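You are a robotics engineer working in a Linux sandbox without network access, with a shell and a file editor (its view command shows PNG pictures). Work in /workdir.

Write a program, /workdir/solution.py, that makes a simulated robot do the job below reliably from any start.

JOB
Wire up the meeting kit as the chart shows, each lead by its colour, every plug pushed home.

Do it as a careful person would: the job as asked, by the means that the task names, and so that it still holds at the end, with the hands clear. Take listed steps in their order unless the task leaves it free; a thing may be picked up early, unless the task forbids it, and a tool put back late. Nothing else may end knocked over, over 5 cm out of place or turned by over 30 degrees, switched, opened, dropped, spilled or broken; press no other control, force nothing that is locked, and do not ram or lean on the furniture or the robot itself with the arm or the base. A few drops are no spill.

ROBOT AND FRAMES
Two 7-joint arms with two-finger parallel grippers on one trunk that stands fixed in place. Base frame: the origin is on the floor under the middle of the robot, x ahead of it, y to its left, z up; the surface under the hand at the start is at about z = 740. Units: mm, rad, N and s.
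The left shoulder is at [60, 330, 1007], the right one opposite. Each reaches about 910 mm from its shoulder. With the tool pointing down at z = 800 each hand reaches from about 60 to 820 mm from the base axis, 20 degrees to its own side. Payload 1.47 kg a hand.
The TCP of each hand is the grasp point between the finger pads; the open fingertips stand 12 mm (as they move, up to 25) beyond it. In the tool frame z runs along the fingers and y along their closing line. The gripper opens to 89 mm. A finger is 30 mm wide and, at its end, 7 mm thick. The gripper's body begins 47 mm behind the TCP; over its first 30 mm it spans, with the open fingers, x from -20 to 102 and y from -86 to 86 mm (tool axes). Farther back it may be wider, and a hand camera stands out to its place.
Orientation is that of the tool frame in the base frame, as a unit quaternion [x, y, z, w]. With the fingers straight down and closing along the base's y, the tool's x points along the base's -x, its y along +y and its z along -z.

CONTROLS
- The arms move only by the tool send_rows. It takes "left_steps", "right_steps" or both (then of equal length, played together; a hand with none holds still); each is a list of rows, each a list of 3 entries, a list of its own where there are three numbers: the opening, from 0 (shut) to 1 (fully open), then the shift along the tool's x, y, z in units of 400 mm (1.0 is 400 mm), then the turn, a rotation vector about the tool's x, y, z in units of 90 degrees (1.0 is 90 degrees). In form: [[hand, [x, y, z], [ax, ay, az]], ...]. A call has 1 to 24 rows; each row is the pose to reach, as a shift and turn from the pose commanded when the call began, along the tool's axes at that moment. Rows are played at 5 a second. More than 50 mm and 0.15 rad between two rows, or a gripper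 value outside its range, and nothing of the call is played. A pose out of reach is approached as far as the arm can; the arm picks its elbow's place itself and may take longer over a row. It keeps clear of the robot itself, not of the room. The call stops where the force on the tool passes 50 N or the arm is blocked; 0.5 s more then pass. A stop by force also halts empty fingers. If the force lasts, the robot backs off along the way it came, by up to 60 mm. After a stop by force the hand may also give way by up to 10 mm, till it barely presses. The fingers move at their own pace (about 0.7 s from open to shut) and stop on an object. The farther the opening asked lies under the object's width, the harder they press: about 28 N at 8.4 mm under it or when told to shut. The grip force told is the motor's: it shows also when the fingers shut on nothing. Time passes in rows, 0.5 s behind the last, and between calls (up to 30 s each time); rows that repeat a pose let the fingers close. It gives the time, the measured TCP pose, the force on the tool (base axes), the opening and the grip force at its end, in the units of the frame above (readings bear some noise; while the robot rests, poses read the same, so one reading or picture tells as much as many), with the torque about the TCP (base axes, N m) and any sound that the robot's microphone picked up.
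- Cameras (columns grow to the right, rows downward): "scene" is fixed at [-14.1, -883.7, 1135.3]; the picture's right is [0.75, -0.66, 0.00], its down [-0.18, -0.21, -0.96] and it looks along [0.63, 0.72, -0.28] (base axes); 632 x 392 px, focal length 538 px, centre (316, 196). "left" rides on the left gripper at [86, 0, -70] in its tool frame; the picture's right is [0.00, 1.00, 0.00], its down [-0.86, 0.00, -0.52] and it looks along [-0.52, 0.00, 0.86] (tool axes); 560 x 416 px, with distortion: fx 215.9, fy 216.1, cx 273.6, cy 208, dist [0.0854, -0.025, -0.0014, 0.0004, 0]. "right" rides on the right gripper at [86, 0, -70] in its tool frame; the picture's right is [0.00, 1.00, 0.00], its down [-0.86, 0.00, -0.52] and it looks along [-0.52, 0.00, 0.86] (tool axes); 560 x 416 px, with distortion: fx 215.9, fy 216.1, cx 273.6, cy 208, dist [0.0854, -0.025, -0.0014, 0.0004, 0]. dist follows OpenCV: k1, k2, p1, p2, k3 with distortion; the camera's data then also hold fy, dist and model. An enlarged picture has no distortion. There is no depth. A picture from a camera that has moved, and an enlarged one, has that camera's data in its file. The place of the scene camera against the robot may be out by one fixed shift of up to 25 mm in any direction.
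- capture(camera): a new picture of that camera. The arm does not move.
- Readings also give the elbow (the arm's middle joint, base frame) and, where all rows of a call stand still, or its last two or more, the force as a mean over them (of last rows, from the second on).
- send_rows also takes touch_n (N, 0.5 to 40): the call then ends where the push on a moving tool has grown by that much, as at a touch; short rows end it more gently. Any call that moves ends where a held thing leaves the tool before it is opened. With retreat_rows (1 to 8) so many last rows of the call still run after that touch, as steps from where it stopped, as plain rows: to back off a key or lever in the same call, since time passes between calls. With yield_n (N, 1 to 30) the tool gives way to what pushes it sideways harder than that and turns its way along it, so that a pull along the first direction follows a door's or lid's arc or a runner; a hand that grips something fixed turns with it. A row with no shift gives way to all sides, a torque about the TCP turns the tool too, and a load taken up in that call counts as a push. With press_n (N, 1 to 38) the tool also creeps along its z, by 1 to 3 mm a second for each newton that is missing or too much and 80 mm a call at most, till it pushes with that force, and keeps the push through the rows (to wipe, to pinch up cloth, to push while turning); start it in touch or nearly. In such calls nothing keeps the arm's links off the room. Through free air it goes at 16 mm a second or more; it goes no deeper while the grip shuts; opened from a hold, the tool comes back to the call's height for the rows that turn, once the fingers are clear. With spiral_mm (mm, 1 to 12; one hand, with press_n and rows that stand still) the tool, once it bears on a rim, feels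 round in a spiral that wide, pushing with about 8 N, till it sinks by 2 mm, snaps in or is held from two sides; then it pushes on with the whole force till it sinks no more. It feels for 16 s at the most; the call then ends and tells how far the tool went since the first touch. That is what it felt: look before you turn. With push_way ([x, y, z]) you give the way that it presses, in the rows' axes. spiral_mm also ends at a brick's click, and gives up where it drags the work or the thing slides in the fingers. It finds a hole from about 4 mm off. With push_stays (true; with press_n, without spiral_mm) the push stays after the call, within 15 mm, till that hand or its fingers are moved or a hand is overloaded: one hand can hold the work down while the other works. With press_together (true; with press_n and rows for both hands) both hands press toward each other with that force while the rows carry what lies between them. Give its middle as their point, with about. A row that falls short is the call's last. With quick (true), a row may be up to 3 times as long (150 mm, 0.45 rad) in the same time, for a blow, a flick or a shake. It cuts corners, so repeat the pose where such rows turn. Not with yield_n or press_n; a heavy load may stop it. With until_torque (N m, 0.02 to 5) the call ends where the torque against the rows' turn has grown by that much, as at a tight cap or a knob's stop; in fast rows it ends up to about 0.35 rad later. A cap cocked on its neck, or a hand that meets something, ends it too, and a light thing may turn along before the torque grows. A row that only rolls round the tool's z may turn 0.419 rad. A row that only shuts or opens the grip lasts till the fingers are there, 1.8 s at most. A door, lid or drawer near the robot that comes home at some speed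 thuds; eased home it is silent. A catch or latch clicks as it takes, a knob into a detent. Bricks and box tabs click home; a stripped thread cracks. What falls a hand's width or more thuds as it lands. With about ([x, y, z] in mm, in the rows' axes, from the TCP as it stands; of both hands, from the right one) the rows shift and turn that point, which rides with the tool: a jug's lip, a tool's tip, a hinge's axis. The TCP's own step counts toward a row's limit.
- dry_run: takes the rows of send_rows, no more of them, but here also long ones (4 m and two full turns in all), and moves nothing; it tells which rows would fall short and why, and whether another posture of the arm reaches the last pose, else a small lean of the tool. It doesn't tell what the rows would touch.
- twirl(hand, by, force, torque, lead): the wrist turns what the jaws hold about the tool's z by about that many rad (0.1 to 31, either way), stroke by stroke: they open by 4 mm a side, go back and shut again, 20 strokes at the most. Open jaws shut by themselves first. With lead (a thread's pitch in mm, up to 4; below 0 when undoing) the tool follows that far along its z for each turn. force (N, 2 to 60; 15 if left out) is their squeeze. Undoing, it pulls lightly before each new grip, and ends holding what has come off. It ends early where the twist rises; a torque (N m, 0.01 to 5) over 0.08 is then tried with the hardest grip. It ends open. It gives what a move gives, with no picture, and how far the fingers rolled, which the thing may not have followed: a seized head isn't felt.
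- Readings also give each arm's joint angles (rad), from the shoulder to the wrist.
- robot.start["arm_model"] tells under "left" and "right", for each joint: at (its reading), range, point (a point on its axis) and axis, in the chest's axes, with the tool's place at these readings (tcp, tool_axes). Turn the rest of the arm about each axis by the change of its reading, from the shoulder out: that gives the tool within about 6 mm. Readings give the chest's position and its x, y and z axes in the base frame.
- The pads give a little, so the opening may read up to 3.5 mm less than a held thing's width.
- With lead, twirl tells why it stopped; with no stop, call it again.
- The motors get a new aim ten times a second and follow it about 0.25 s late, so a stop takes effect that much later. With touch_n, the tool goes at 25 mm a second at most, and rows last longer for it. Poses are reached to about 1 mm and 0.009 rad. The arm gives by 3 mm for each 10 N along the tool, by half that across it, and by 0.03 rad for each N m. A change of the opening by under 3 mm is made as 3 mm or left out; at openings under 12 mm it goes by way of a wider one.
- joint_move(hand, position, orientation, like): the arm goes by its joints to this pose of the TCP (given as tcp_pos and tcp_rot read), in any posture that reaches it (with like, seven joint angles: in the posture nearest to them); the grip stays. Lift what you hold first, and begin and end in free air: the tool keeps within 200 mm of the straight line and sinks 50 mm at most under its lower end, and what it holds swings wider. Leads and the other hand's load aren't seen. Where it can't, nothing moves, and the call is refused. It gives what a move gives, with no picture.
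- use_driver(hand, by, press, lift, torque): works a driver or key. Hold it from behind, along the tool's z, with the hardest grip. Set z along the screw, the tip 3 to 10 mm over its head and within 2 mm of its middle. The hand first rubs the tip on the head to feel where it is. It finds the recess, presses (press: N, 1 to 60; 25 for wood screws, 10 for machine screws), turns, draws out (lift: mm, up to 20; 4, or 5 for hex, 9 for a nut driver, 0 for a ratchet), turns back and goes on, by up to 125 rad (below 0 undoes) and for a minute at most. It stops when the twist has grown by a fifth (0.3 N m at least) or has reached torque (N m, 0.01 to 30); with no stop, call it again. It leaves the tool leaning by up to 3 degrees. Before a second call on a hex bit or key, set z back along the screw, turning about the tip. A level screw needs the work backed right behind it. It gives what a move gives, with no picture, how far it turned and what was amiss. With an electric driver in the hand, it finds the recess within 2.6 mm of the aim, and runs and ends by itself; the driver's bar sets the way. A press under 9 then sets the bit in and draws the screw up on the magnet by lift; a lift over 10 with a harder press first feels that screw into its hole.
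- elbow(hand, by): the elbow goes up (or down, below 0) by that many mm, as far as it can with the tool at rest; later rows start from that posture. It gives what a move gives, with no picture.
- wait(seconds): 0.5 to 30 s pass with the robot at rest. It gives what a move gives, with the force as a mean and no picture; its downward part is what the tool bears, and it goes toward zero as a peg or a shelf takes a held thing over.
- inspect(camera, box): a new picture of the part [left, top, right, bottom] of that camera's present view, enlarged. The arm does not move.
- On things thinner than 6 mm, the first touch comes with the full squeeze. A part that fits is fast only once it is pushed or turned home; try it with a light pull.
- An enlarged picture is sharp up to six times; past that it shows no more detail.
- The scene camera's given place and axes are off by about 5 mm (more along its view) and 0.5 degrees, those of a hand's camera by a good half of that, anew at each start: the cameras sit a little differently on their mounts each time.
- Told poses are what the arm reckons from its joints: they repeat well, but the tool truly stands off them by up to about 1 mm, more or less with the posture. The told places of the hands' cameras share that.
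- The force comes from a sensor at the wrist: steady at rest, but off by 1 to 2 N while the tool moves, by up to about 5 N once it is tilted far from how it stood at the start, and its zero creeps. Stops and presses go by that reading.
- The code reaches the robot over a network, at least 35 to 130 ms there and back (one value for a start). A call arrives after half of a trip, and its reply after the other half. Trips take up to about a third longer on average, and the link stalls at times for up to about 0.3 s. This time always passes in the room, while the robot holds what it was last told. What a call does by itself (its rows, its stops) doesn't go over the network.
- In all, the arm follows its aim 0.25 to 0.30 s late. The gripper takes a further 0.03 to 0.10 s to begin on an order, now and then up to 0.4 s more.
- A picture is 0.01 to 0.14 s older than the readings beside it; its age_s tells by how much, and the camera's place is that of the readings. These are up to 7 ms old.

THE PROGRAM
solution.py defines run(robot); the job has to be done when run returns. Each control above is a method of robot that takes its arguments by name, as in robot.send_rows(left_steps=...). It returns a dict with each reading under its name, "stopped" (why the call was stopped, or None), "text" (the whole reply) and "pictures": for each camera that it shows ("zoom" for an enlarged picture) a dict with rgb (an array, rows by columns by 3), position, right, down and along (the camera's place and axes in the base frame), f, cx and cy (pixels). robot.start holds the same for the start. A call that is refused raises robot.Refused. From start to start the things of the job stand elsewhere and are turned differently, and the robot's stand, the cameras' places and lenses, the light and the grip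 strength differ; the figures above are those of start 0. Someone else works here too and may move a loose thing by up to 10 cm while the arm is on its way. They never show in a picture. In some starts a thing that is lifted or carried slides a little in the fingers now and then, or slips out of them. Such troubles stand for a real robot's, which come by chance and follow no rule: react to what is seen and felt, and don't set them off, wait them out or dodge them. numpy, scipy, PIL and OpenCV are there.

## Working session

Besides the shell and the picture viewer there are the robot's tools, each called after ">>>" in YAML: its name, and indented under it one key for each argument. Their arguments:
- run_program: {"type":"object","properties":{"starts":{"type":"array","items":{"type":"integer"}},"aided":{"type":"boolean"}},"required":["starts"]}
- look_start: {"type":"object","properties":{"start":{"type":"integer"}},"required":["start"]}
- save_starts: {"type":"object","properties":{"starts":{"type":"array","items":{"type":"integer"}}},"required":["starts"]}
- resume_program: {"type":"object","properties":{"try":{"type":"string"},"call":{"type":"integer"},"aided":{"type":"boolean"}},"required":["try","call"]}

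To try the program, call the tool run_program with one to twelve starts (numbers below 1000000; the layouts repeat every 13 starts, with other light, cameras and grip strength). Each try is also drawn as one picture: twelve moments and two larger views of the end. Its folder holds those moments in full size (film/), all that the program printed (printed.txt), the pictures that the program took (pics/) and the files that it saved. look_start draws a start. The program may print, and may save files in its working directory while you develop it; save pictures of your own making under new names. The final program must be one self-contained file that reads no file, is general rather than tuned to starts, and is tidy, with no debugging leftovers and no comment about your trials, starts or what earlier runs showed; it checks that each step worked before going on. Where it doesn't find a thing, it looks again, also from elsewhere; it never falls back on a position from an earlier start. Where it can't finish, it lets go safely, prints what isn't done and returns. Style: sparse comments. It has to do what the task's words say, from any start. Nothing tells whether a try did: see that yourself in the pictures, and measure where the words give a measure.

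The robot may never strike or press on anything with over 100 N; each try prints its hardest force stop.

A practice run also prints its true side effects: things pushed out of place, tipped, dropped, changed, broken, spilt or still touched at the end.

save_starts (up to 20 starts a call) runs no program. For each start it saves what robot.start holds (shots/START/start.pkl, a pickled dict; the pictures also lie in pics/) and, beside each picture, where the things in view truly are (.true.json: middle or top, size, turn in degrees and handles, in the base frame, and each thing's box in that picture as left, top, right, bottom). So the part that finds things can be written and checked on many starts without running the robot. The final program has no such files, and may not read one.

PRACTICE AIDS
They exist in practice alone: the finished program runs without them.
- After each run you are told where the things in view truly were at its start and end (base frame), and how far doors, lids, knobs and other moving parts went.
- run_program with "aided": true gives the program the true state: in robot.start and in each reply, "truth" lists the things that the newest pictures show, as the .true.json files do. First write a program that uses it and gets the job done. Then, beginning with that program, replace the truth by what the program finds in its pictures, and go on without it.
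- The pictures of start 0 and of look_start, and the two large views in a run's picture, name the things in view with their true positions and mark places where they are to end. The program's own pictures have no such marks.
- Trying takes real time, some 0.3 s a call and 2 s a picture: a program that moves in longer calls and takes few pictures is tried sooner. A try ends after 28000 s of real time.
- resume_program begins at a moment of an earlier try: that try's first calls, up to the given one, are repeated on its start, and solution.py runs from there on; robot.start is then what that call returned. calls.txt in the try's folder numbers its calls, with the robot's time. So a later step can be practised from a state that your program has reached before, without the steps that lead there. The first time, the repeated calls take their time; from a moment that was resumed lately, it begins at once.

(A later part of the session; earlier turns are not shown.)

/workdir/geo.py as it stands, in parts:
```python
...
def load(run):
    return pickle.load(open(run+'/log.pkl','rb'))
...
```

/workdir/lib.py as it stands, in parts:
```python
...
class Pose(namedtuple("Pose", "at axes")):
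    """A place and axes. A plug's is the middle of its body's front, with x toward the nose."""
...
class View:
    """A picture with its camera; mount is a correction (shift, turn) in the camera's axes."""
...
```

```bash
cd /workdir; cat src/c_plug.py src/e_arm.py src/y_dbg.py src/z_run.py
```

```text
def ring(x, radius):
    angle = np.arange(24) * np.pi / 12
    return np.column_stack([np.full(24, x), radius * np.cos(angle), radius * np.sin(angle)])


def plug_parts(kind):
    """Point clouds whose hulls are the body, the boot and the start of the cord."""
    a, b = np.meshgrid(np.linspace(0, np.pi / 2, 5), np.linspace(0, np.pi / 2, 5))
    octant = np.stack([np.sin(a), np.cos(a) * np.cos(b), np.cos(a) * np.sin(b)], -1).reshape(-1, 3)
    corner = np.array([BODY_LENGTH, kind.width, kind.height]) / 2 - kind.corner + kind.corner * octant
    body = (corners((-1, 1), (-1, 1), (-1, 1))[:, None] * corner).reshape(-1, 3) - [BODY_LENGTH / 2, 0, 0]
    end = -BODY_LENGTH - BOOT_LENGTH
    boot = np.vstack([ring(-BODY_LENGTH, BOOT_RADII[0]), ring(end, BOOT_RADII[1])])
    return body, boot, np.vstack([ring(end, 3.4), ring(end - 12, 4.5)])


def plug_outline(view, pose, parts):
    """Points of the plug's silhouette, in its own axes, with their outward normals in the picture."""
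    hulls = []
    for part in parts:
        flat = view.project(pose.place(part))
        if not np.isfinite(flat).all():
            return np.zeros((0, 3)), np.zeros((0, 2))
        order = cv2.convexHull(flat.astype(np.float32), returnPoints=False).ravel()
        hulls.append((part[order], flat[order]))
    points, normals = [], []
    for index, count in ((0, 110), (1, 36)):
        solid, flat = (np.vstack([a, a[:1]]) for a in hulls[index])
        run = np.r_[0, np.cumsum(np.linalg.norm(np.diff(flat, axis=0), axis=1))]
        at = (np.arange(count) + 0.5) * run[-1] / count
        edge = np.searchsorted(run, at) - 1
        share = ((at - run[edge]) / (run[edge + 1] - run[edge]))[:, None]
        along = flat[edge + 1] - flat[edge]
        normal = along[:, ::-1] * [1, -1] / np.linalg.norm(along, axis=1)[:, None]
        where = flat[edge] + share * along
        normal *= np.sign(((where - flat.mean(0)) * normal).sum(1))[:, None]
        others = [h[1].astype(np.float32) for i, h in enumerate(hulls) if i != index]
        keep = [all(cv2.pointPolygonTest(o, (float(x), float(y)), True) < -2 for o in others) for x, y in where]
        points.append((solid[edge] + share * (solid[edge + 1] - solid[edge]))[keep])
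        normals.append(normal[keep])
    return np.vstack(points), np.vstack(normals)


def hue_and_colourfulness(rgb):
    hsv = cv2.cvtColor(np.ascontiguousarray(rgb, np.float32), cv2.COLOR_RGB2HSV)
    return hsv[..., 0], hsv[..., 1] * hsv[..., 2] / (hsv[..., 2] + 0.08)


def colour_map(rgb, colour):
    """0 to 1: how much each pixel of a white-balanced picture is of a lead's colour."""
    hue, strength = hue_and_colourfulness(rgb)
    if colour == "black":
        dark = np.log(0.6 / (rgb.max(-1) + 0.03)) / 1.1
        return np.clip(dark, 0, 1) * np.clip((0.6 - strength) / 0.15, 0, 1)
    off = abs((hue - HUES[colour] + 180) % 360 - 180)
    reach = 14 if colour in ("red", "orange", "yellow") else 40
    return np.clip((strength - 0.15) / 0.5, 0, 1) * np.clip((reach + 4 - off) / 8, 0, 1)


def outline_map(rgb, colour):
    """An image that falls off where one leaves a plug of this colour."""
    rgb = cv2.GaussianBlur(rgb.astype(np.float32), (0, 0), 0.8)
    if colour == "black":
        return -0.7 * np.log(rgb.mean(2) + 0.05)
    hue, strength = hue_and_colourfulness(rgb)
    near = np.clip(np.cos(np.radians(hue - HUES[colour])), 0, 1)
    return 1.5 * strength * near ** (6 if colour in ("red", "orange", "yellow") else 2)


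def find_edges(image, where, normals, reach):
    """Offset along each normal of the steepest fall in the image, and that fall's size."""
    steps = np.arange(-reach - 2, reach + 2.01, 0.5)
    at = (where[:, None] + steps[None, :, None] * normals[:, None]).astype(np.float32)
    line = cv2.remap(image, at, None, cv2.INTER_LINEAR, borderMode=cv2.BORDER_REPLICATE)
    fall = line[:, :-6] - line[:, 6:]
    steps = steps[3:-3]
    peak = (fall * (1 - 0.5 * (steps / (reach + 1)) ** 2))[:, 1:-1].argmax(1) + 1
    rows = np.arange(len(where))
    top = fall[rows, peak]
    return steps[peak] + 0.5 * crest(fall[rows, peak - 1], top, fall[rows, peak + 1]), top


def fit_plug(view, image, kind, guess, slack, reaches=(3.0, 2.0, 1.2, 0.8, 0.6, 0.6), start=None):
    """Moves the plug's model onto its outline in a colour map.

    slack is how far (mm, rad) the pose may be expected to lie from the guess, in the plug's axes.
    Returns the pose and the share of the outline that was found there.
    """
    parts, slack = plug_parts(kind), np.asarray(slack, float)
    scale = view.focal[0] / ((guess.at - view.origin) @ view.axes[:, 2])
    step = np.zeros(6) if start is None else np.array(start, float)
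    found = 0.0
    for reach in reaches:
        points, normals = plug_outline(view, guess.moved(step), parts)
        if len(points) < 20:
            return guess, 0.0
        where = view.project(guess.moved(step).place(points))
        offset, fall = find_edges(image, where, normals, max(2.0, round(reach * scale)))
        weight = np.clip(fall / 0.25, 0, 1) * (fall > 0.04)
        shifts = [view.project(guess.moved(step + 1e-4 * e).place(points)) - where for e in np.eye(6)]
        slope = np.stack([(s * normals).sum(1) for s in shifts], 1) / 1e-4 / scale
        miss, change = offset / scale, np.zeros(6)
        for _ in range(6):
            trust = weight / (1 + ((miss - slope @ change) / (0.3 * reach)) ** 2) ** 2 / EDGE_NOISE ** 2
            normal = slope.T @ (slope * trust[:, None]) + np.diag(1 / slack ** 2)
            change = np.linalg.solve(normal, slope.T @ (trust * miss) - step / slack ** 2)
        step = step + change
        found = float(np.mean((fall > 0.07) & (abs(miss - slope @ change) < 0.4)))
    return guess.moved(step), found


class Chain:
    """One arm's kinematics, to choose postures that keep its joints and its elbow in bounds."""

    def __init__(self, start, name):
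        model = start["arm_model"][name]
        chest = Pose(np.array(start["chest position"], float), np.array(start["chest axes"], float).T)
        self.rest, self.limits = np.array(model["at"]), np.array(model["range"])
        self.points = chest.place(model["point"])
        self.spins = np.array(model["axis"]) @ chest.axes.T
        self.spins /= np.linalg.norm(self.spins, axis=1)[:, None]
        self.tool = Pose(np.array(model["tcp"]), np.array(model["tool_axes"]).T).carried_by(chest)
        self.side = np.sign(self.points[0, 1])
        self.elbow_limit = abs(self.points[0, 1]) + 40

    def forward(self, joints):
        """The tool's pose, the Jacobian (m, rad) and the elbow's place."""
        turns = Rotation.from_rotvec(self.spins * (joints - self.rest)[:, None]).as_matrix()
        axes, shift = np.eye(3), np.zeros(3)
        points, spins = np.zeros((7, 3)), np.zeros((7, 3))
        for k in range(7):
            points[k], spins[k] = axes @ self.points[k] + shift, axes @ self.spins[k]
            axes = axes @ turns[k]
            shift = points[k] - axes @ self.points[k]
        tool = self.tool.carried_by(Pose(shift, axes))
        return tool, np.vstack([np.cross(spins, tool.at - points).T / 1000, spins.T]), points[3]

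    def settle(self, joints, goal, rounds=3):
        for _ in range(rounds):
            tool, jacobian, _ = self.forward(joints)
            miss = np.r_[(goal.at - tool.at) / 1000, Rotation.from_matrix(goal.axes @ tool.axes.T).as_rotvec()]
            joints = joints + jacobian.T @ np.linalg.solve(jacobian @ jacobian.T + 2e-5 * np.eye(6), miss)
        return joints

    def follow(self, joints, goal):
        """The postures that the arm passes on a straight way to the goal."""
        passed = []
        for pose in between(self.forward(joints)[0], goal, 30.0, 0.15):
            joints = self.settle(joints, pose, 1)
            passed.append(joints)
        return passed[:-1] + [self.settle(joints, goal)]

    def postures(self, goal):
        """Postures that reach the goal, each with how far its elbow is swung from the top."""
        reach = goal.at - self.points[0]
        joints = np.array([np.arctan2(reach[1], reach[0]) * self.spins[0, 2], 0.3, 0, 2.0, 0, 0.8, 0])
        tool, jacobian, _ = self.forward(joints)
        joints[6] = wrap(goal.yaw - tool.yaw) * np.sign(jacobian[5, 6])
        top = self.follow(joints, goal)[-1]
        found = [(top, 0.0)]
        for sense in (1, -1):
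            joints, way = top, sense * np.eye(7)[0]
            for count in range(1, 17):
                idle = np.linalg.svd(self.forward(joints)[1])[2][-1]
                way = idle * np.sign(idle @ way)
                joints = self.settle(joints + 0.2 * way, goal, 2)
                found.append((joints, 0.2 * count))
        return [(np.r_[joints[:6], wrap(joints[6])], swing) for joints, swing in found]

    def strain(self, joints):
        """0 for an easy posture, more near a bound, infinite beyond one."""
        room = np.minimum(joints - self.limits[:, 0], self.limits[:, 1] - joints).min()
        elbow = self.forward(joints)[2]
        outward = self.side * elbow[1]
        if room < 0.06 or joints[3] < 0.62 or not 40 < outward < self.elbow_limit or elbow[2] < 1080:
            return np.inf
        return 12 * max(0.0, 0.25 - room) + 4 * max(0.0, 0.95 - joints[3])

    def plan(self, poses, present):
        """The best posture in which to begin a way through the poses, and its cost."""
        best = (np.inf, None)
        for first, swing in sorted(self.postures(poses[0]), key=lambda found: found[1]):
            cost = 0.5 * swing + 0.08 * abs(first - present).max()
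            joints, worst = first, 0.0
            for pose in poses:
                if cost + worst >= best[0]:
                    break
                passed = self.follow(joints, pose)
                joints = passed[-1]
                reached = np.linalg.norm(self.forward(joints)[0].at - pose.at) < 1.0
                worst = max([worst] + [self.strain(j) for j in passed]) if reached else np.inf
            if cost + worst < best[0]:
                best = (cost + worst, first)
        return best


def between(start, goal, step, swing):
    """Evenly spaced poses after start, up to the goal."""
    shift = goal.at - start.at
    spin = Rotation.from_matrix(goal.axes @ start.axes.T).as_rotvec()
    count = int(max(1, np.ceil(np.linalg.norm(shift) / step), np.ceil(np.linalg.norm(spin) / swing)))
    return [Pose(start.at + shift * k / count, Rotation.from_rotvec(spin * k / count).as_matrix() @ start.axes)
            for k in range(1, count + 1)]


def shifted(pose, shift):
    return Pose(pose.at + shift, pose.axes)


class Hand:
    """One arm with its gripper and camera."""

    def __init__(self, robot, name):
        self.robot, self.name = robot, name
        self.chain = Chain(robot.start, name)
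        self.mount, self.white, self.height_error = None, None, 0.0
        self.note(robot.start)
        self.aim, self.grip = self.pose, self.opening
        self.wide = View(robot.start["pictures"][name], None, self.pose, self.opening)
        self.camera = Pose(self.wide.origin, self.wide.axes).seen_from(self.pose)

    def note(self, reply):
        def read(key):
            return np.array(reply[self.name + "_" + key], float)

        self.pose = Pose(read("tcp_pos"), Rotation.from_quat(read("tcp_rot")).as_matrix())
        self.force, self.joints, self.opening = read("wrist_force"), read("joint angles"), float(read("opening"))
        self.stopped = reply["stopped"]
        self.heard = " ".join(line for line in reply["text"].splitlines() if line.startswith("heard"))
        dbg("  ", self.name, reply["time"], self.pose.at, "F", self.force, "o", self.opening, "q", self.joints, "el", read("elbow")[1], self.heard, self.stopped)

    def move(self, *goals, opening=None, step=40.0, hold=0, **options):
        """Goes straight through the goals; False if the way was cut short."""
        if opening is not None:
            self.grip = float(np.clip(opening, 0, FULL_OPENING))
        poses = [self.aim]
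        for goal in goals:
            poses += between(poses[-1], goal, step, 0.12)
        poses = poses[1:] + poses[-1:] * hold
        for first in range(0, len(poses), 24):
            chunk = poses[first:first + 24]
            rows = []
            for pose in chunk:
                at, axes = pose.seen_from(self.aim)
                spin = Rotation.from_matrix(axes).as_rotvec() / (np.pi / 2)
                rows.append([self.grip / FULL_OPENING, (at / 400).tolist(), spin.tolist()])
            self.note(self.robot.send_rows(**{self.name + "_steps": rows}, **options))
            self.aim = self.pose if self.stopped else chunk[-1]
            if self.stopped:
                return False
        return True

    def set_fingers(self, opening):
        return self.move(opening=opening, hold=1 + int(abs(opening - self.opening) / 25))

    def trim(self, goal, within=0.3):
        """Brings the measured pose onto the goal, in free air."""
        for _ in range(3):
            miss = goal.seen_from(self.pose)
            if np.linalg.norm(miss.at) < within and Rotation.from_matrix(miss.axes).magnitude() < 0.008:
                break
            if not self.move(miss.carried_by(self.aim), step=10):
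                return False
        self.aim = self.pose
        return True

    def travel(self, goal, posture):
        """Goes through free air to the goal, in the given posture."""
        self.note(self.robot.joint_move(hand=self.name, position=goal.at.tolist(), like=posture.tolist(),
                                        orientation=Rotation.from_matrix(goal.axes).as_quat().tolist()))
        self.aim = self.pose if self.stopped else goal
        return not self.stopped

    def go(self, *choices):
        """Travels to the easiest of these poses."""
        cost, posture, goal = min((self.chain.plan([goal], self.joints) + (goal,) for goal in choices),
                                  key=lambda plan: plan[0])
        return posture is not None and self.travel(goal, posture)

    def look(self, point=None, zoom=1.0):
        """A picture, enlarged about a point in the room if one is given."""
        if point is None:
            picture = self.robot.capture(camera=self.name)["pictures"][self.name]
        else:
            self.wide.origin, self.wide.axes = self.camera.carried_by(self.pose)
            size = np.array(self.wide.rgb.shape[1::-1], float)
            half = size / zoom / 2
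            middle = np.clip(np.nan_to_num(self.wide.project(point)), half, size - half)
            box = [int(round(edge)) for edge in np.r_[middle - half, middle + half]]
            picture = self.robot.inspect(camera=self.name, box=box)["pictures"]["zoom"]
        return keep(self, View(picture, self.mount, self.pose, self.opening))


import pickle as _pk
np.set_printoptions(precision=2, suppress=True, linewidth=250)
_n = [0]


def dbg(*a):
    print(*[round(float(x), 3) if isinstance(x, (float, np.floating)) else x for x in a])


def keep(hand, view):
    _n[0] += 1
    _pk.dump(dict(hand=hand.name, picture=dict(view.picture), mount=hand.mount, tool=tuple(view.tool), opening=view.opening, white=hand.white), open("v%03d.pkl" % _n[0], "wb"))
    print("   pic", _n[0], hand.name, round(view.focal[0]))
    return view


def run(robot):
    hands = {n: Hand(robot, n) for n in HANDS}
    board, q = find_board([h.wide for h in hands.values()], TABLE_GUESS)
    dbg("board", board.origin, board.yaw, q)
    hands["right"].chain.elbow_limit = 520
    def park(h):
        u = board.place([board.origin[0], h.chain.side * 300, 0])[0]
        return h.go(*[Pose(board.point(u, 120, 260), tool_axes(board.yaw + y)) for y in (-0.25, 0, 0.25)])
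    for h in hands.values():
        park(h); h.look()
    views = []
    for h in hands.values():
        s = h.chain.side
        mid = board.place([board.origin[0], s * 170, 0])[0]
        for du, out, z, yaw in ((110, 50, 125, 0.1), (0, 110, 100, 0.1), (-100, 45, 110, 0.1), (-30, 75, 110, 0.85)):
            ok = h.go(Pose(board.point(mid - s * du, out, z), tool_axes(board.yaw + s * yaw)))
            views.append((h.name, h.look()))
        h.look(board.socket(int(np.argmin(abs(SOCKET_U - mid + s * 100)))), 3)
        if s < 0:
            h.go(Pose(board.point(420, 150, 340), tool_axes(board.yaw - 0.05, 0.6)))
            h.look(); h.look(board.point(386, -200, 150), 1.8)
        park(h)
    r = calibrate(views, board)
```

View /workdir/start0/pics/000_scene.png

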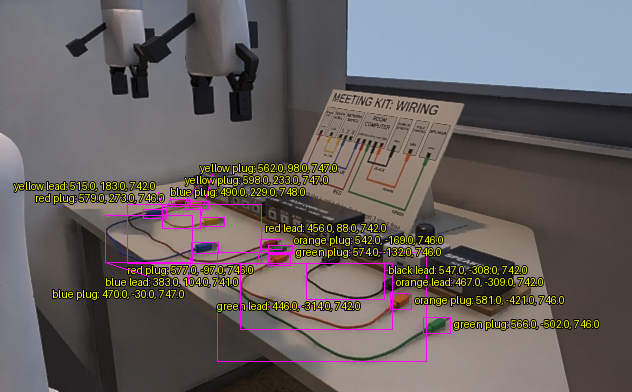

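>>> run_program:
  starts: [0,3]

```text
start 0: the program ran to its end; ended at 27 s after 27 calls; force stops 0; side effects: none; picture: runs/006_start0/film.png
truly, at the start (base frame, mm): red lead middle [456.0, 88.0, 742.0]; red plug middle [579.0, 273.0, 746.0], turned -90.0 degrees; red plug middle [577.0, -97.0, 746.0], turned -90.0 degrees; blue lead middle [383.0, 104.0, 741.0]; blue plug middle [490.0, 229.0, 748.0], turned -90.0 degrees; blue plug middle [470.0, -30.0, 747.0], turned -93.0 degrees; yellow lead middle [515.0, 183.0, 742.0]; yellow plug middle [598.0, 233.0, 747.0], turned -105.0 degrees; yellow plug middle [562.0, 98.0, 747.0], turned -105.0 degrees; green lead middle [446.0, -314.0, 742.0]; green plug middle [574.0, -132.0, 746.0], turned -91.0 degrees; green plug middle [566.0, -502.0, 746.0], turned -91.0 degrees; orange lead middle [467.0, -309.0, 742.0]; orange plug middle [542.0, -169.0, 746.0], turned -81.0 degrees; orange plug middle [581.0, -421.0, 746.0], turned -81.0 degrees; black lead middle [547.0, -308.0, 742.0]
truly, at the end (base frame, mm): red lead middle [456.0, 88.0, 742.0]; red plug middle [579.0, 273.0, 746.0], turned -90.0 degrees; red plug middle [577.0, -97.0, 746.0], turned -90.0 degrees; blue lead middle [383.0, 104.0, 741.0]; blue plug middle [490.0, 229.0, 748.0], turned -90.0 degrees; blue plug middle [470.0, -30.0, 747.0], turned -93.0 degrees; yellow lead middle [515.0, 183.0, 742.0]; yellow plug middle [598.0, 233.0, 747.0], turned -105.0 degrees; yellow plug middle [562.0, 98.0, 747.0], turned -105.0 degrees; green lead middle [446.0, -314.0, 742.0]; green plug middle [574.0, -132.0, 746.0], turned -91.0 degrees; green plug middle [566.0, -502.0, 746.0], turned -91.0 degrees; orange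 lead middle [467.0, -309.0, 742.0]; orange plug middle [542.0, -169.0, 746.0], turned -81.0 degrees; orange plug middle [581.0, -421.0, 746.0], turned -81.0 degrees; black lead middle [547.0, -308.0, 742.0]
   left 0.0 [ 433.1  163.2 1034.3] F [0. 0. 0.] o 88.8 q [ 0.69 -0.25 -0.24  2.1  -0.06  1.28 -2.67] el 353.9  None
   right 0.0 [ 398.7 -234.9 1034.9] F [0. 0. 0.] o 88.8 q [ 1.33 -0.69 -0.79  2.24 -0.47  1.44 -2.41] el -492.2  None
board [656. 304. 768.] 0.0 0.786
   left 5.0 [536.  301.2 999.8] F [ 0.  -0.1  0. ] o 88.8 q [ 0.1   0.01 -0.04  1.94  0.    1.2  -2.83] el 327.1  None
   pic 1 left 216
   right 7.4 [ 536.3 -300.8  999.4] F [ 0.   0.1 -0.5] o 88.8 q [ 0.13  0.01 -0.07  1.94  0.    1.2  -2.83] el -327.0  None
   pic 2 right 216
   left 8.9 [606.1 280.3 865.2] F [-0.3 -0.1  0.1] o 88.8 q [-0.39  0.43  0.54  1.85 -0.27  0.94 -2.77] el 367.1  None
   pic 3 left 216
   left 10.6 [545.7 170.  839.8] F [ 0.  -0.3  0.1] o 88.8 q [ 0.3   0.3   0.02  2.05 -0.01  0.79 -2.72] el 288.9  None
   pic 4 left 216
   left 12.0 [610.8  69.9 849.7] F [0.  0.2 0. ] o 88.8 q [ 0.43  0.58  0.01  1.57 -0.01  0.98 -2.6 ] el 244.0  None
   pic 5 left 216
   left 13.7 [581.  140.5 849.5] F [-0.1  0.   0. ] o 88.8 q [ 0.33  0.41  0.02  1.85 -0.01  0.89 -1.93] el 276.0  None
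   pic 6 left 216
   pic 7 left 663
   left 15.9 [ 535.3  300.1 1000.1] F [ 0.1 -0.2  0.2] o 88.8 q [ 0.07  0.   -0.01  1.95  0.    1.19 -2.83] el 327.0  None
   right 17.4 [ 606.4 -279.9  864.7] F [ 0.   0.1 -0.2] o 88.8 q [-0.39  0.43  0.55  1.85 -0.27  0.94 -2.77] el -367.0  None
   pic 8 right 216
   right 19.0 [ 546.4 -169.5  840.1] F [-0.1  0.  -0.7] o 88.8 q [ 0.29  0.3   0.02  2.04 -0.01  0.8  -2.71] el -289.2  None
   pic 9 right 216
   right 21.2 [610.9 -71.4 850.3] F [0.1 0.3 0.1] o 88.8 q [ 0.43  0.58  0.01  1.58 -0.01  0.98 -2.6 ] el -244.1  None
   pic 10 right 216
   right 23.7 [ 580.7 -138.9  849.6] F [ 0.2  0.1 -0.1] o 88.8 q [ 0.33  0.41  0.02  1.85 -0.01  0.88 -1.93] el -275.0  None
   pic 11 right 216
   pic 12 right 658
   right 25.4 [ 505.7 -115.8 1080.6] F [ 0.9 -0.1  0.1] o 88.8 q [ 0.5  -0.3   0.05  2.23 -0.46  0.76 -2.27] el -346.0  None
   pic 13 right 216
   pic 14 right 396
   right 27.1 [ 536.2 -300.5 1000.1] F [0.2 0.4 0.1] o 88.8 q [ 0.11  0.01 -0.05  1.94  0.    1.2  -2.83] el -326.9  None
calib 39 0.158 [1.52 1.57 1.65 1.69 1.96] [651.45 304.35  -4.39   1.57   1.31   0.32   6.27   7.81   2.4   -1.15  -0.27  -0.28  10.83  -1.53  -0.68  -1.67  -0.54  -0.46  -0.97  -0.31  -0.05   0.2    0.44   0.46   0.5    0.6    0.     0.86]

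start 3: the program ran to its end; ended at 33 s after 27 calls; force stops 0; side effects: none; picture: runs/006_start3/film.png
truly, at the start (base frame, mm): red lead middle [213.0, 264.0, 720.0]; red plug middle [305.0, 461.0, 748.0], turned -82.0 degrees; red plug middle [353.0, 97.0, 747.0], turned -84.0 degrees; blue lead middle [282.0, 281.0, 743.0]; blue plug middle [382.0, 407.0, 747.0], turned -91.0 degrees; blue plug middle [377.0, 152.0, 747.0], turned -91.0 degrees; yellow lead middle [359.0, 326.0, 742.0]; yellow plug middle [452.0, 356.0, 747.0], turned -118.0 degrees; yellow plug middle [385.0, 233.0, 747.0], turned -118.0 degrees; green lead middle [249.0, -154.0, 742.0]; green plug middle [408.0, 2.0, 746.0], turned -101.0 degrees; green plug middle [335.0, -360.0, 746.0], turned -101.0 degrees; orange lead middle [317.0, -130.0, 742.0]; orange plug middle [459.0, -58.0, 746.0], turned -116.0 degrees; orange plug middle [346.0, -287.0, 746.0], turned -116.0 degrees; black lead middle [390.0, -167.0, 742.0]
truly, at the end (base frame, mm): red lead middle [213.0, 264.0, 720.0]; red plug middle [305.0, 461.0, 748.0], turned -82.0 degrees; red plug middle [353.0, 97.0, 747.0], turned -84.0 degrees; blue lead middle [282.0, 281.0, 743.0]; blue plug middle [382.0, 407.0, 747.0], turned -91.0 degrees; blue plug middle [377.0, 152.0, 747.0], turned -91.0 degrees; yellow lead middle [359.0, 326.0, 742.0]; yellow plug middle [452.0, 356.0, 747.0], turned -118.0 degrees; yellow plug middle [385.0, 233.0, 747.0], turned -118.0 degrees; green lead middle [249.0, -154.0, 742.0]; green plug middle [408.0, 2.0, 746.0], turned -101.0 degrees; green plug middle [335.0, -360.0, 746.0], turned -101.0 degrees; orange lead middle [317.0, -130.0, 742.0]; orange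 plug middle [459.0, -58.0, 746.0], turned -116.0 degrees; orange plug middle [346.0, -287.0, 746.0], turned -116.0 degrees; black lead middle [390.0, -167.0, 742.0]
   left 0.0 [ 378.4  265.8 1064.1] F [0. 0. 0.] o 88.9 q [ 0.82 -0.6  -0.46  2.24 -0.25  1.46 -2.68] el 437.9  None
   right 0.0 [ 457.   -73.6 1025.4] F [0. 0. 0.] o 88.9 q [ 0.47 -0.02  0.1   1.9   0.    1.26 -2.57] el -304.0  None
board [500. 454. 768.] 0.0 0.53
   left 4.8 [380.1 300.  999.3] F [-0.5 -0.3  0.4] o 88.9 q [ 0.13 -0.53 -0.03  2.44 -0.01  1.24 -2.78] el 344.0  None
   pic 1 left 216
   right 7.2 [ 380.7 -299.2 1000. ] F [ 0.  -0.5 -0.2] o 88.9 q [ 0.13 -0.53 -0.03  2.44 -0.01  1.24 -2.79] el -344.0  None
   pic 2 right 216
   left 9.1 [449.6 279.3 864.9] F [-0.5 -0.1  0.5] o 88.9 q [ 0.92 -0.14 -0.79  2.47 -0.14  0.78 -2.81] el 357.0  None
   pic 3 left 216
   left 10.9 [389.4 169.7 839.9] F [-0.3  0.3 -0.1] o 88.9 q [ 0.47 -0.13 -0.02  2.59 -0.    0.68 -2.59] el 323.9  None
   pic 4 left 216
   left 13.1 [454.7  71.1 849.8] F [-0.4  0.1  0.2] o 88.9 q [ 0.53  0.17  0.05  2.2  -0.01  0.78 -2.45] el 276.0  None
   pic 5 left 216
   left 15.6 [425.  139.2 850. ] F [ 0.  -0.4  0.3] o 88.9 q [ 0.5  -0.01 -0.01  2.42  0.    0.72 -1.81] el 307.1  None
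   pic 6 left 216
   pic 7 left 661
   left 17.8 [ 379.5  299.9 1000.5] F [-0.3  0.1  0.5] o 88.9 q [ 0.13 -0.54 -0.03  2.44 -0.01  1.24 -2.78] el 345.1  None
   right 20.4 [ 449.9 -279.9  865.1] F [ 0.  -0.3  0. ] o 88.9 q [ 0.93 -0.14 -0.8   2.47 -0.14  0.77 -2.81] el -358.0  None
   pic 8 right 216
   right 22.2 [ 389.5 -170.5  840.1] F [ 0.3 -0.3  0.1] o 88.9 q [ 0.47 -0.13 -0.02  2.59 -0.    0.68 -2.59] el -324.1  None
   pic 9 right 216
   right 24.4 [454.9 -70.2 850.3] F [ 0.3 -0.3  0.5] o 88.9 q [ 0.53  0.17  0.05  2.19 -0.01  0.78 -2.45] el -275.9  None
   pic 10 right 216
   right 26.9 [ 424.7 -139.4  850.4] F [-0.1 -0.1  0. ] o 88.9 q [ 0.5  -0.01 -0.01  2.42  0.    0.73 -1.82] el -307.1  None
   pic 11 right 216
   pic 12 right 669
   right 29.4 [ 350.4   33.3 1079. ] F [-0.5 -0.4  0.3] o 88.9 q [ 1.02 -0.26  0.1   2.13 -0.6   1.09 -1.74] el -348.0  None
   pic 13 right 216
   pic 14 right 394
   right 32.5 [ 380.4 -299.4 1000.2] F [0.4 0.  0. ] o 88.9 q [ 0.12 -0.53 -0.02  2.44 -0.01  1.24 -2.78] el -344.1  None
calib 39 0.188 [0.69 0.94 0.96 1.54 1.88] [497.48 453.56   3.46  -2.49  -0.65   5.17   1.09   1.61  -0.14   1.23  -2.28   3.79  -2.56  -0.35  -4.72   0.45   0.    -0.07  -0.18  -0.25   0.08   0.11   0.03  -0.25  -0.28  -0.31   0.35   0.4 ]
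```

```bash
cd /workdir; ls runs/006_start0 runs/006_start0/pics; cat > tmp/vw.py <<'EOF'
import sys,pickle,glob; sys.path.insert(0,'/workdir')
from lib import *
def lv(run,n,mount='saved'):
    d=pickle.load(open('/workdir/runs/%s/v%03d.pkl'%(run,n),'rb'))
    v=View(d['picture'],d['mount'] if isinstance(mount,str) else mount,Pose(*d['tool']),d['opening']); v.hand=d['hand']; v.white=d['white']; v.mount=d['mount']
    return v
def sheet(ims,path,cols=3,scale=1.0):
    h=max(i.shape[0] for i in ims); w=max(i.shape[1] for i in ims)
    rows=(len(ims)+cols-1)//cols
    S=np.zeros((rows*h,cols*w,3),np.uint8)
    for k,i in enumerate(ims):
        if i.ndim==2: i=np.dstack([i]*3)
        S[k//cols*h:k//cols*h+i.shape[0],k%cols*w:k%cols*w+i.shape[1]]=np.clip(i,0,255)
    if scale!=1: S=cv2.resize(S,None,fx=scale,fy=scale,interpolation=cv2.INTER_AREA if scale<1 else cv2.INTER_CUBIC)
    cv2.imwrite(path,S[...,::-1])
EOF
cd tmp; python -c "
from vw import *
sheet([lv('006_start0',n).rgb for n in (1,2,3,4,5,6,7,13,14)],'s.png')"
```

```text
runs/006_start0:
calls.txt
film
film.png
pics
printed.txt
solution.py
v001.pkl
v002.pkl
v003.pkl
v004.pkl
v005.pkl
v006.pkl
v007.pkl
v008.pkl
v009.pkl
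v010.pkl
v011.pkl
v012.pkl
v013.pkl
v014.pkl

runs/006_start0/pics:
000_left.json
000_left.png
000_right.json
000_right.png
000_scene.json
000_scene.png
002_left.json
002_left.png
005_right.json
005_right.png
007_left.json
007_left.png
010_left.json
010_left.png
012_left.json
012_left.png
014_left.json
014_left.png
015_zoom.json
015_zoom.png
019_right.json
019_right.png
021_right.json
021_right.png
024_right.json
024_right.png
026_right.json
026_right.png
027_zoom.json
027_zoom.png
029_right.json
029_right.png
030_zoom.json
030_zoom.png
```

View /workdir/tmp/s.png

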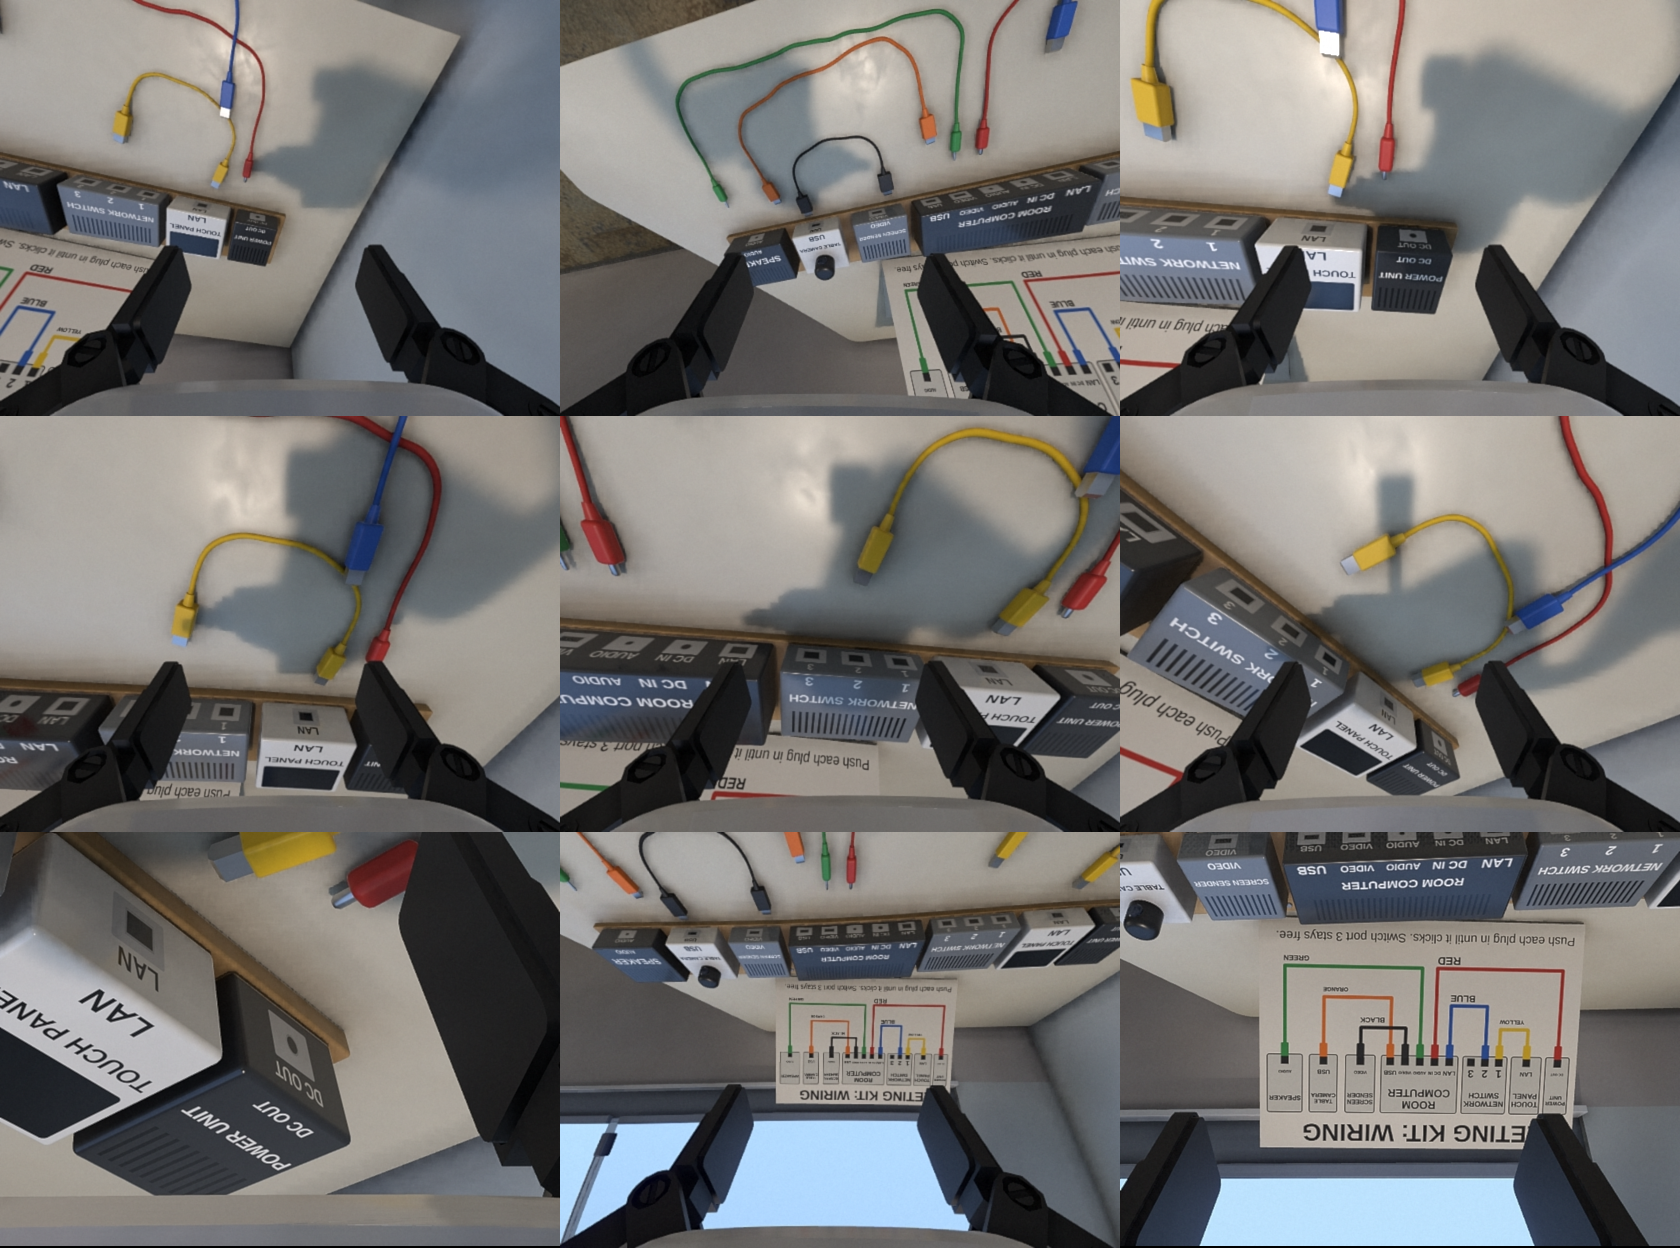

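```bash
cd /workdir/tmp; python -c "
from vw import *
sheet([lv('006_start3',n).rgb for n in (1,2,3,8,9,10,11,13,14)],'s.png')"
```

```text
(no output)
```

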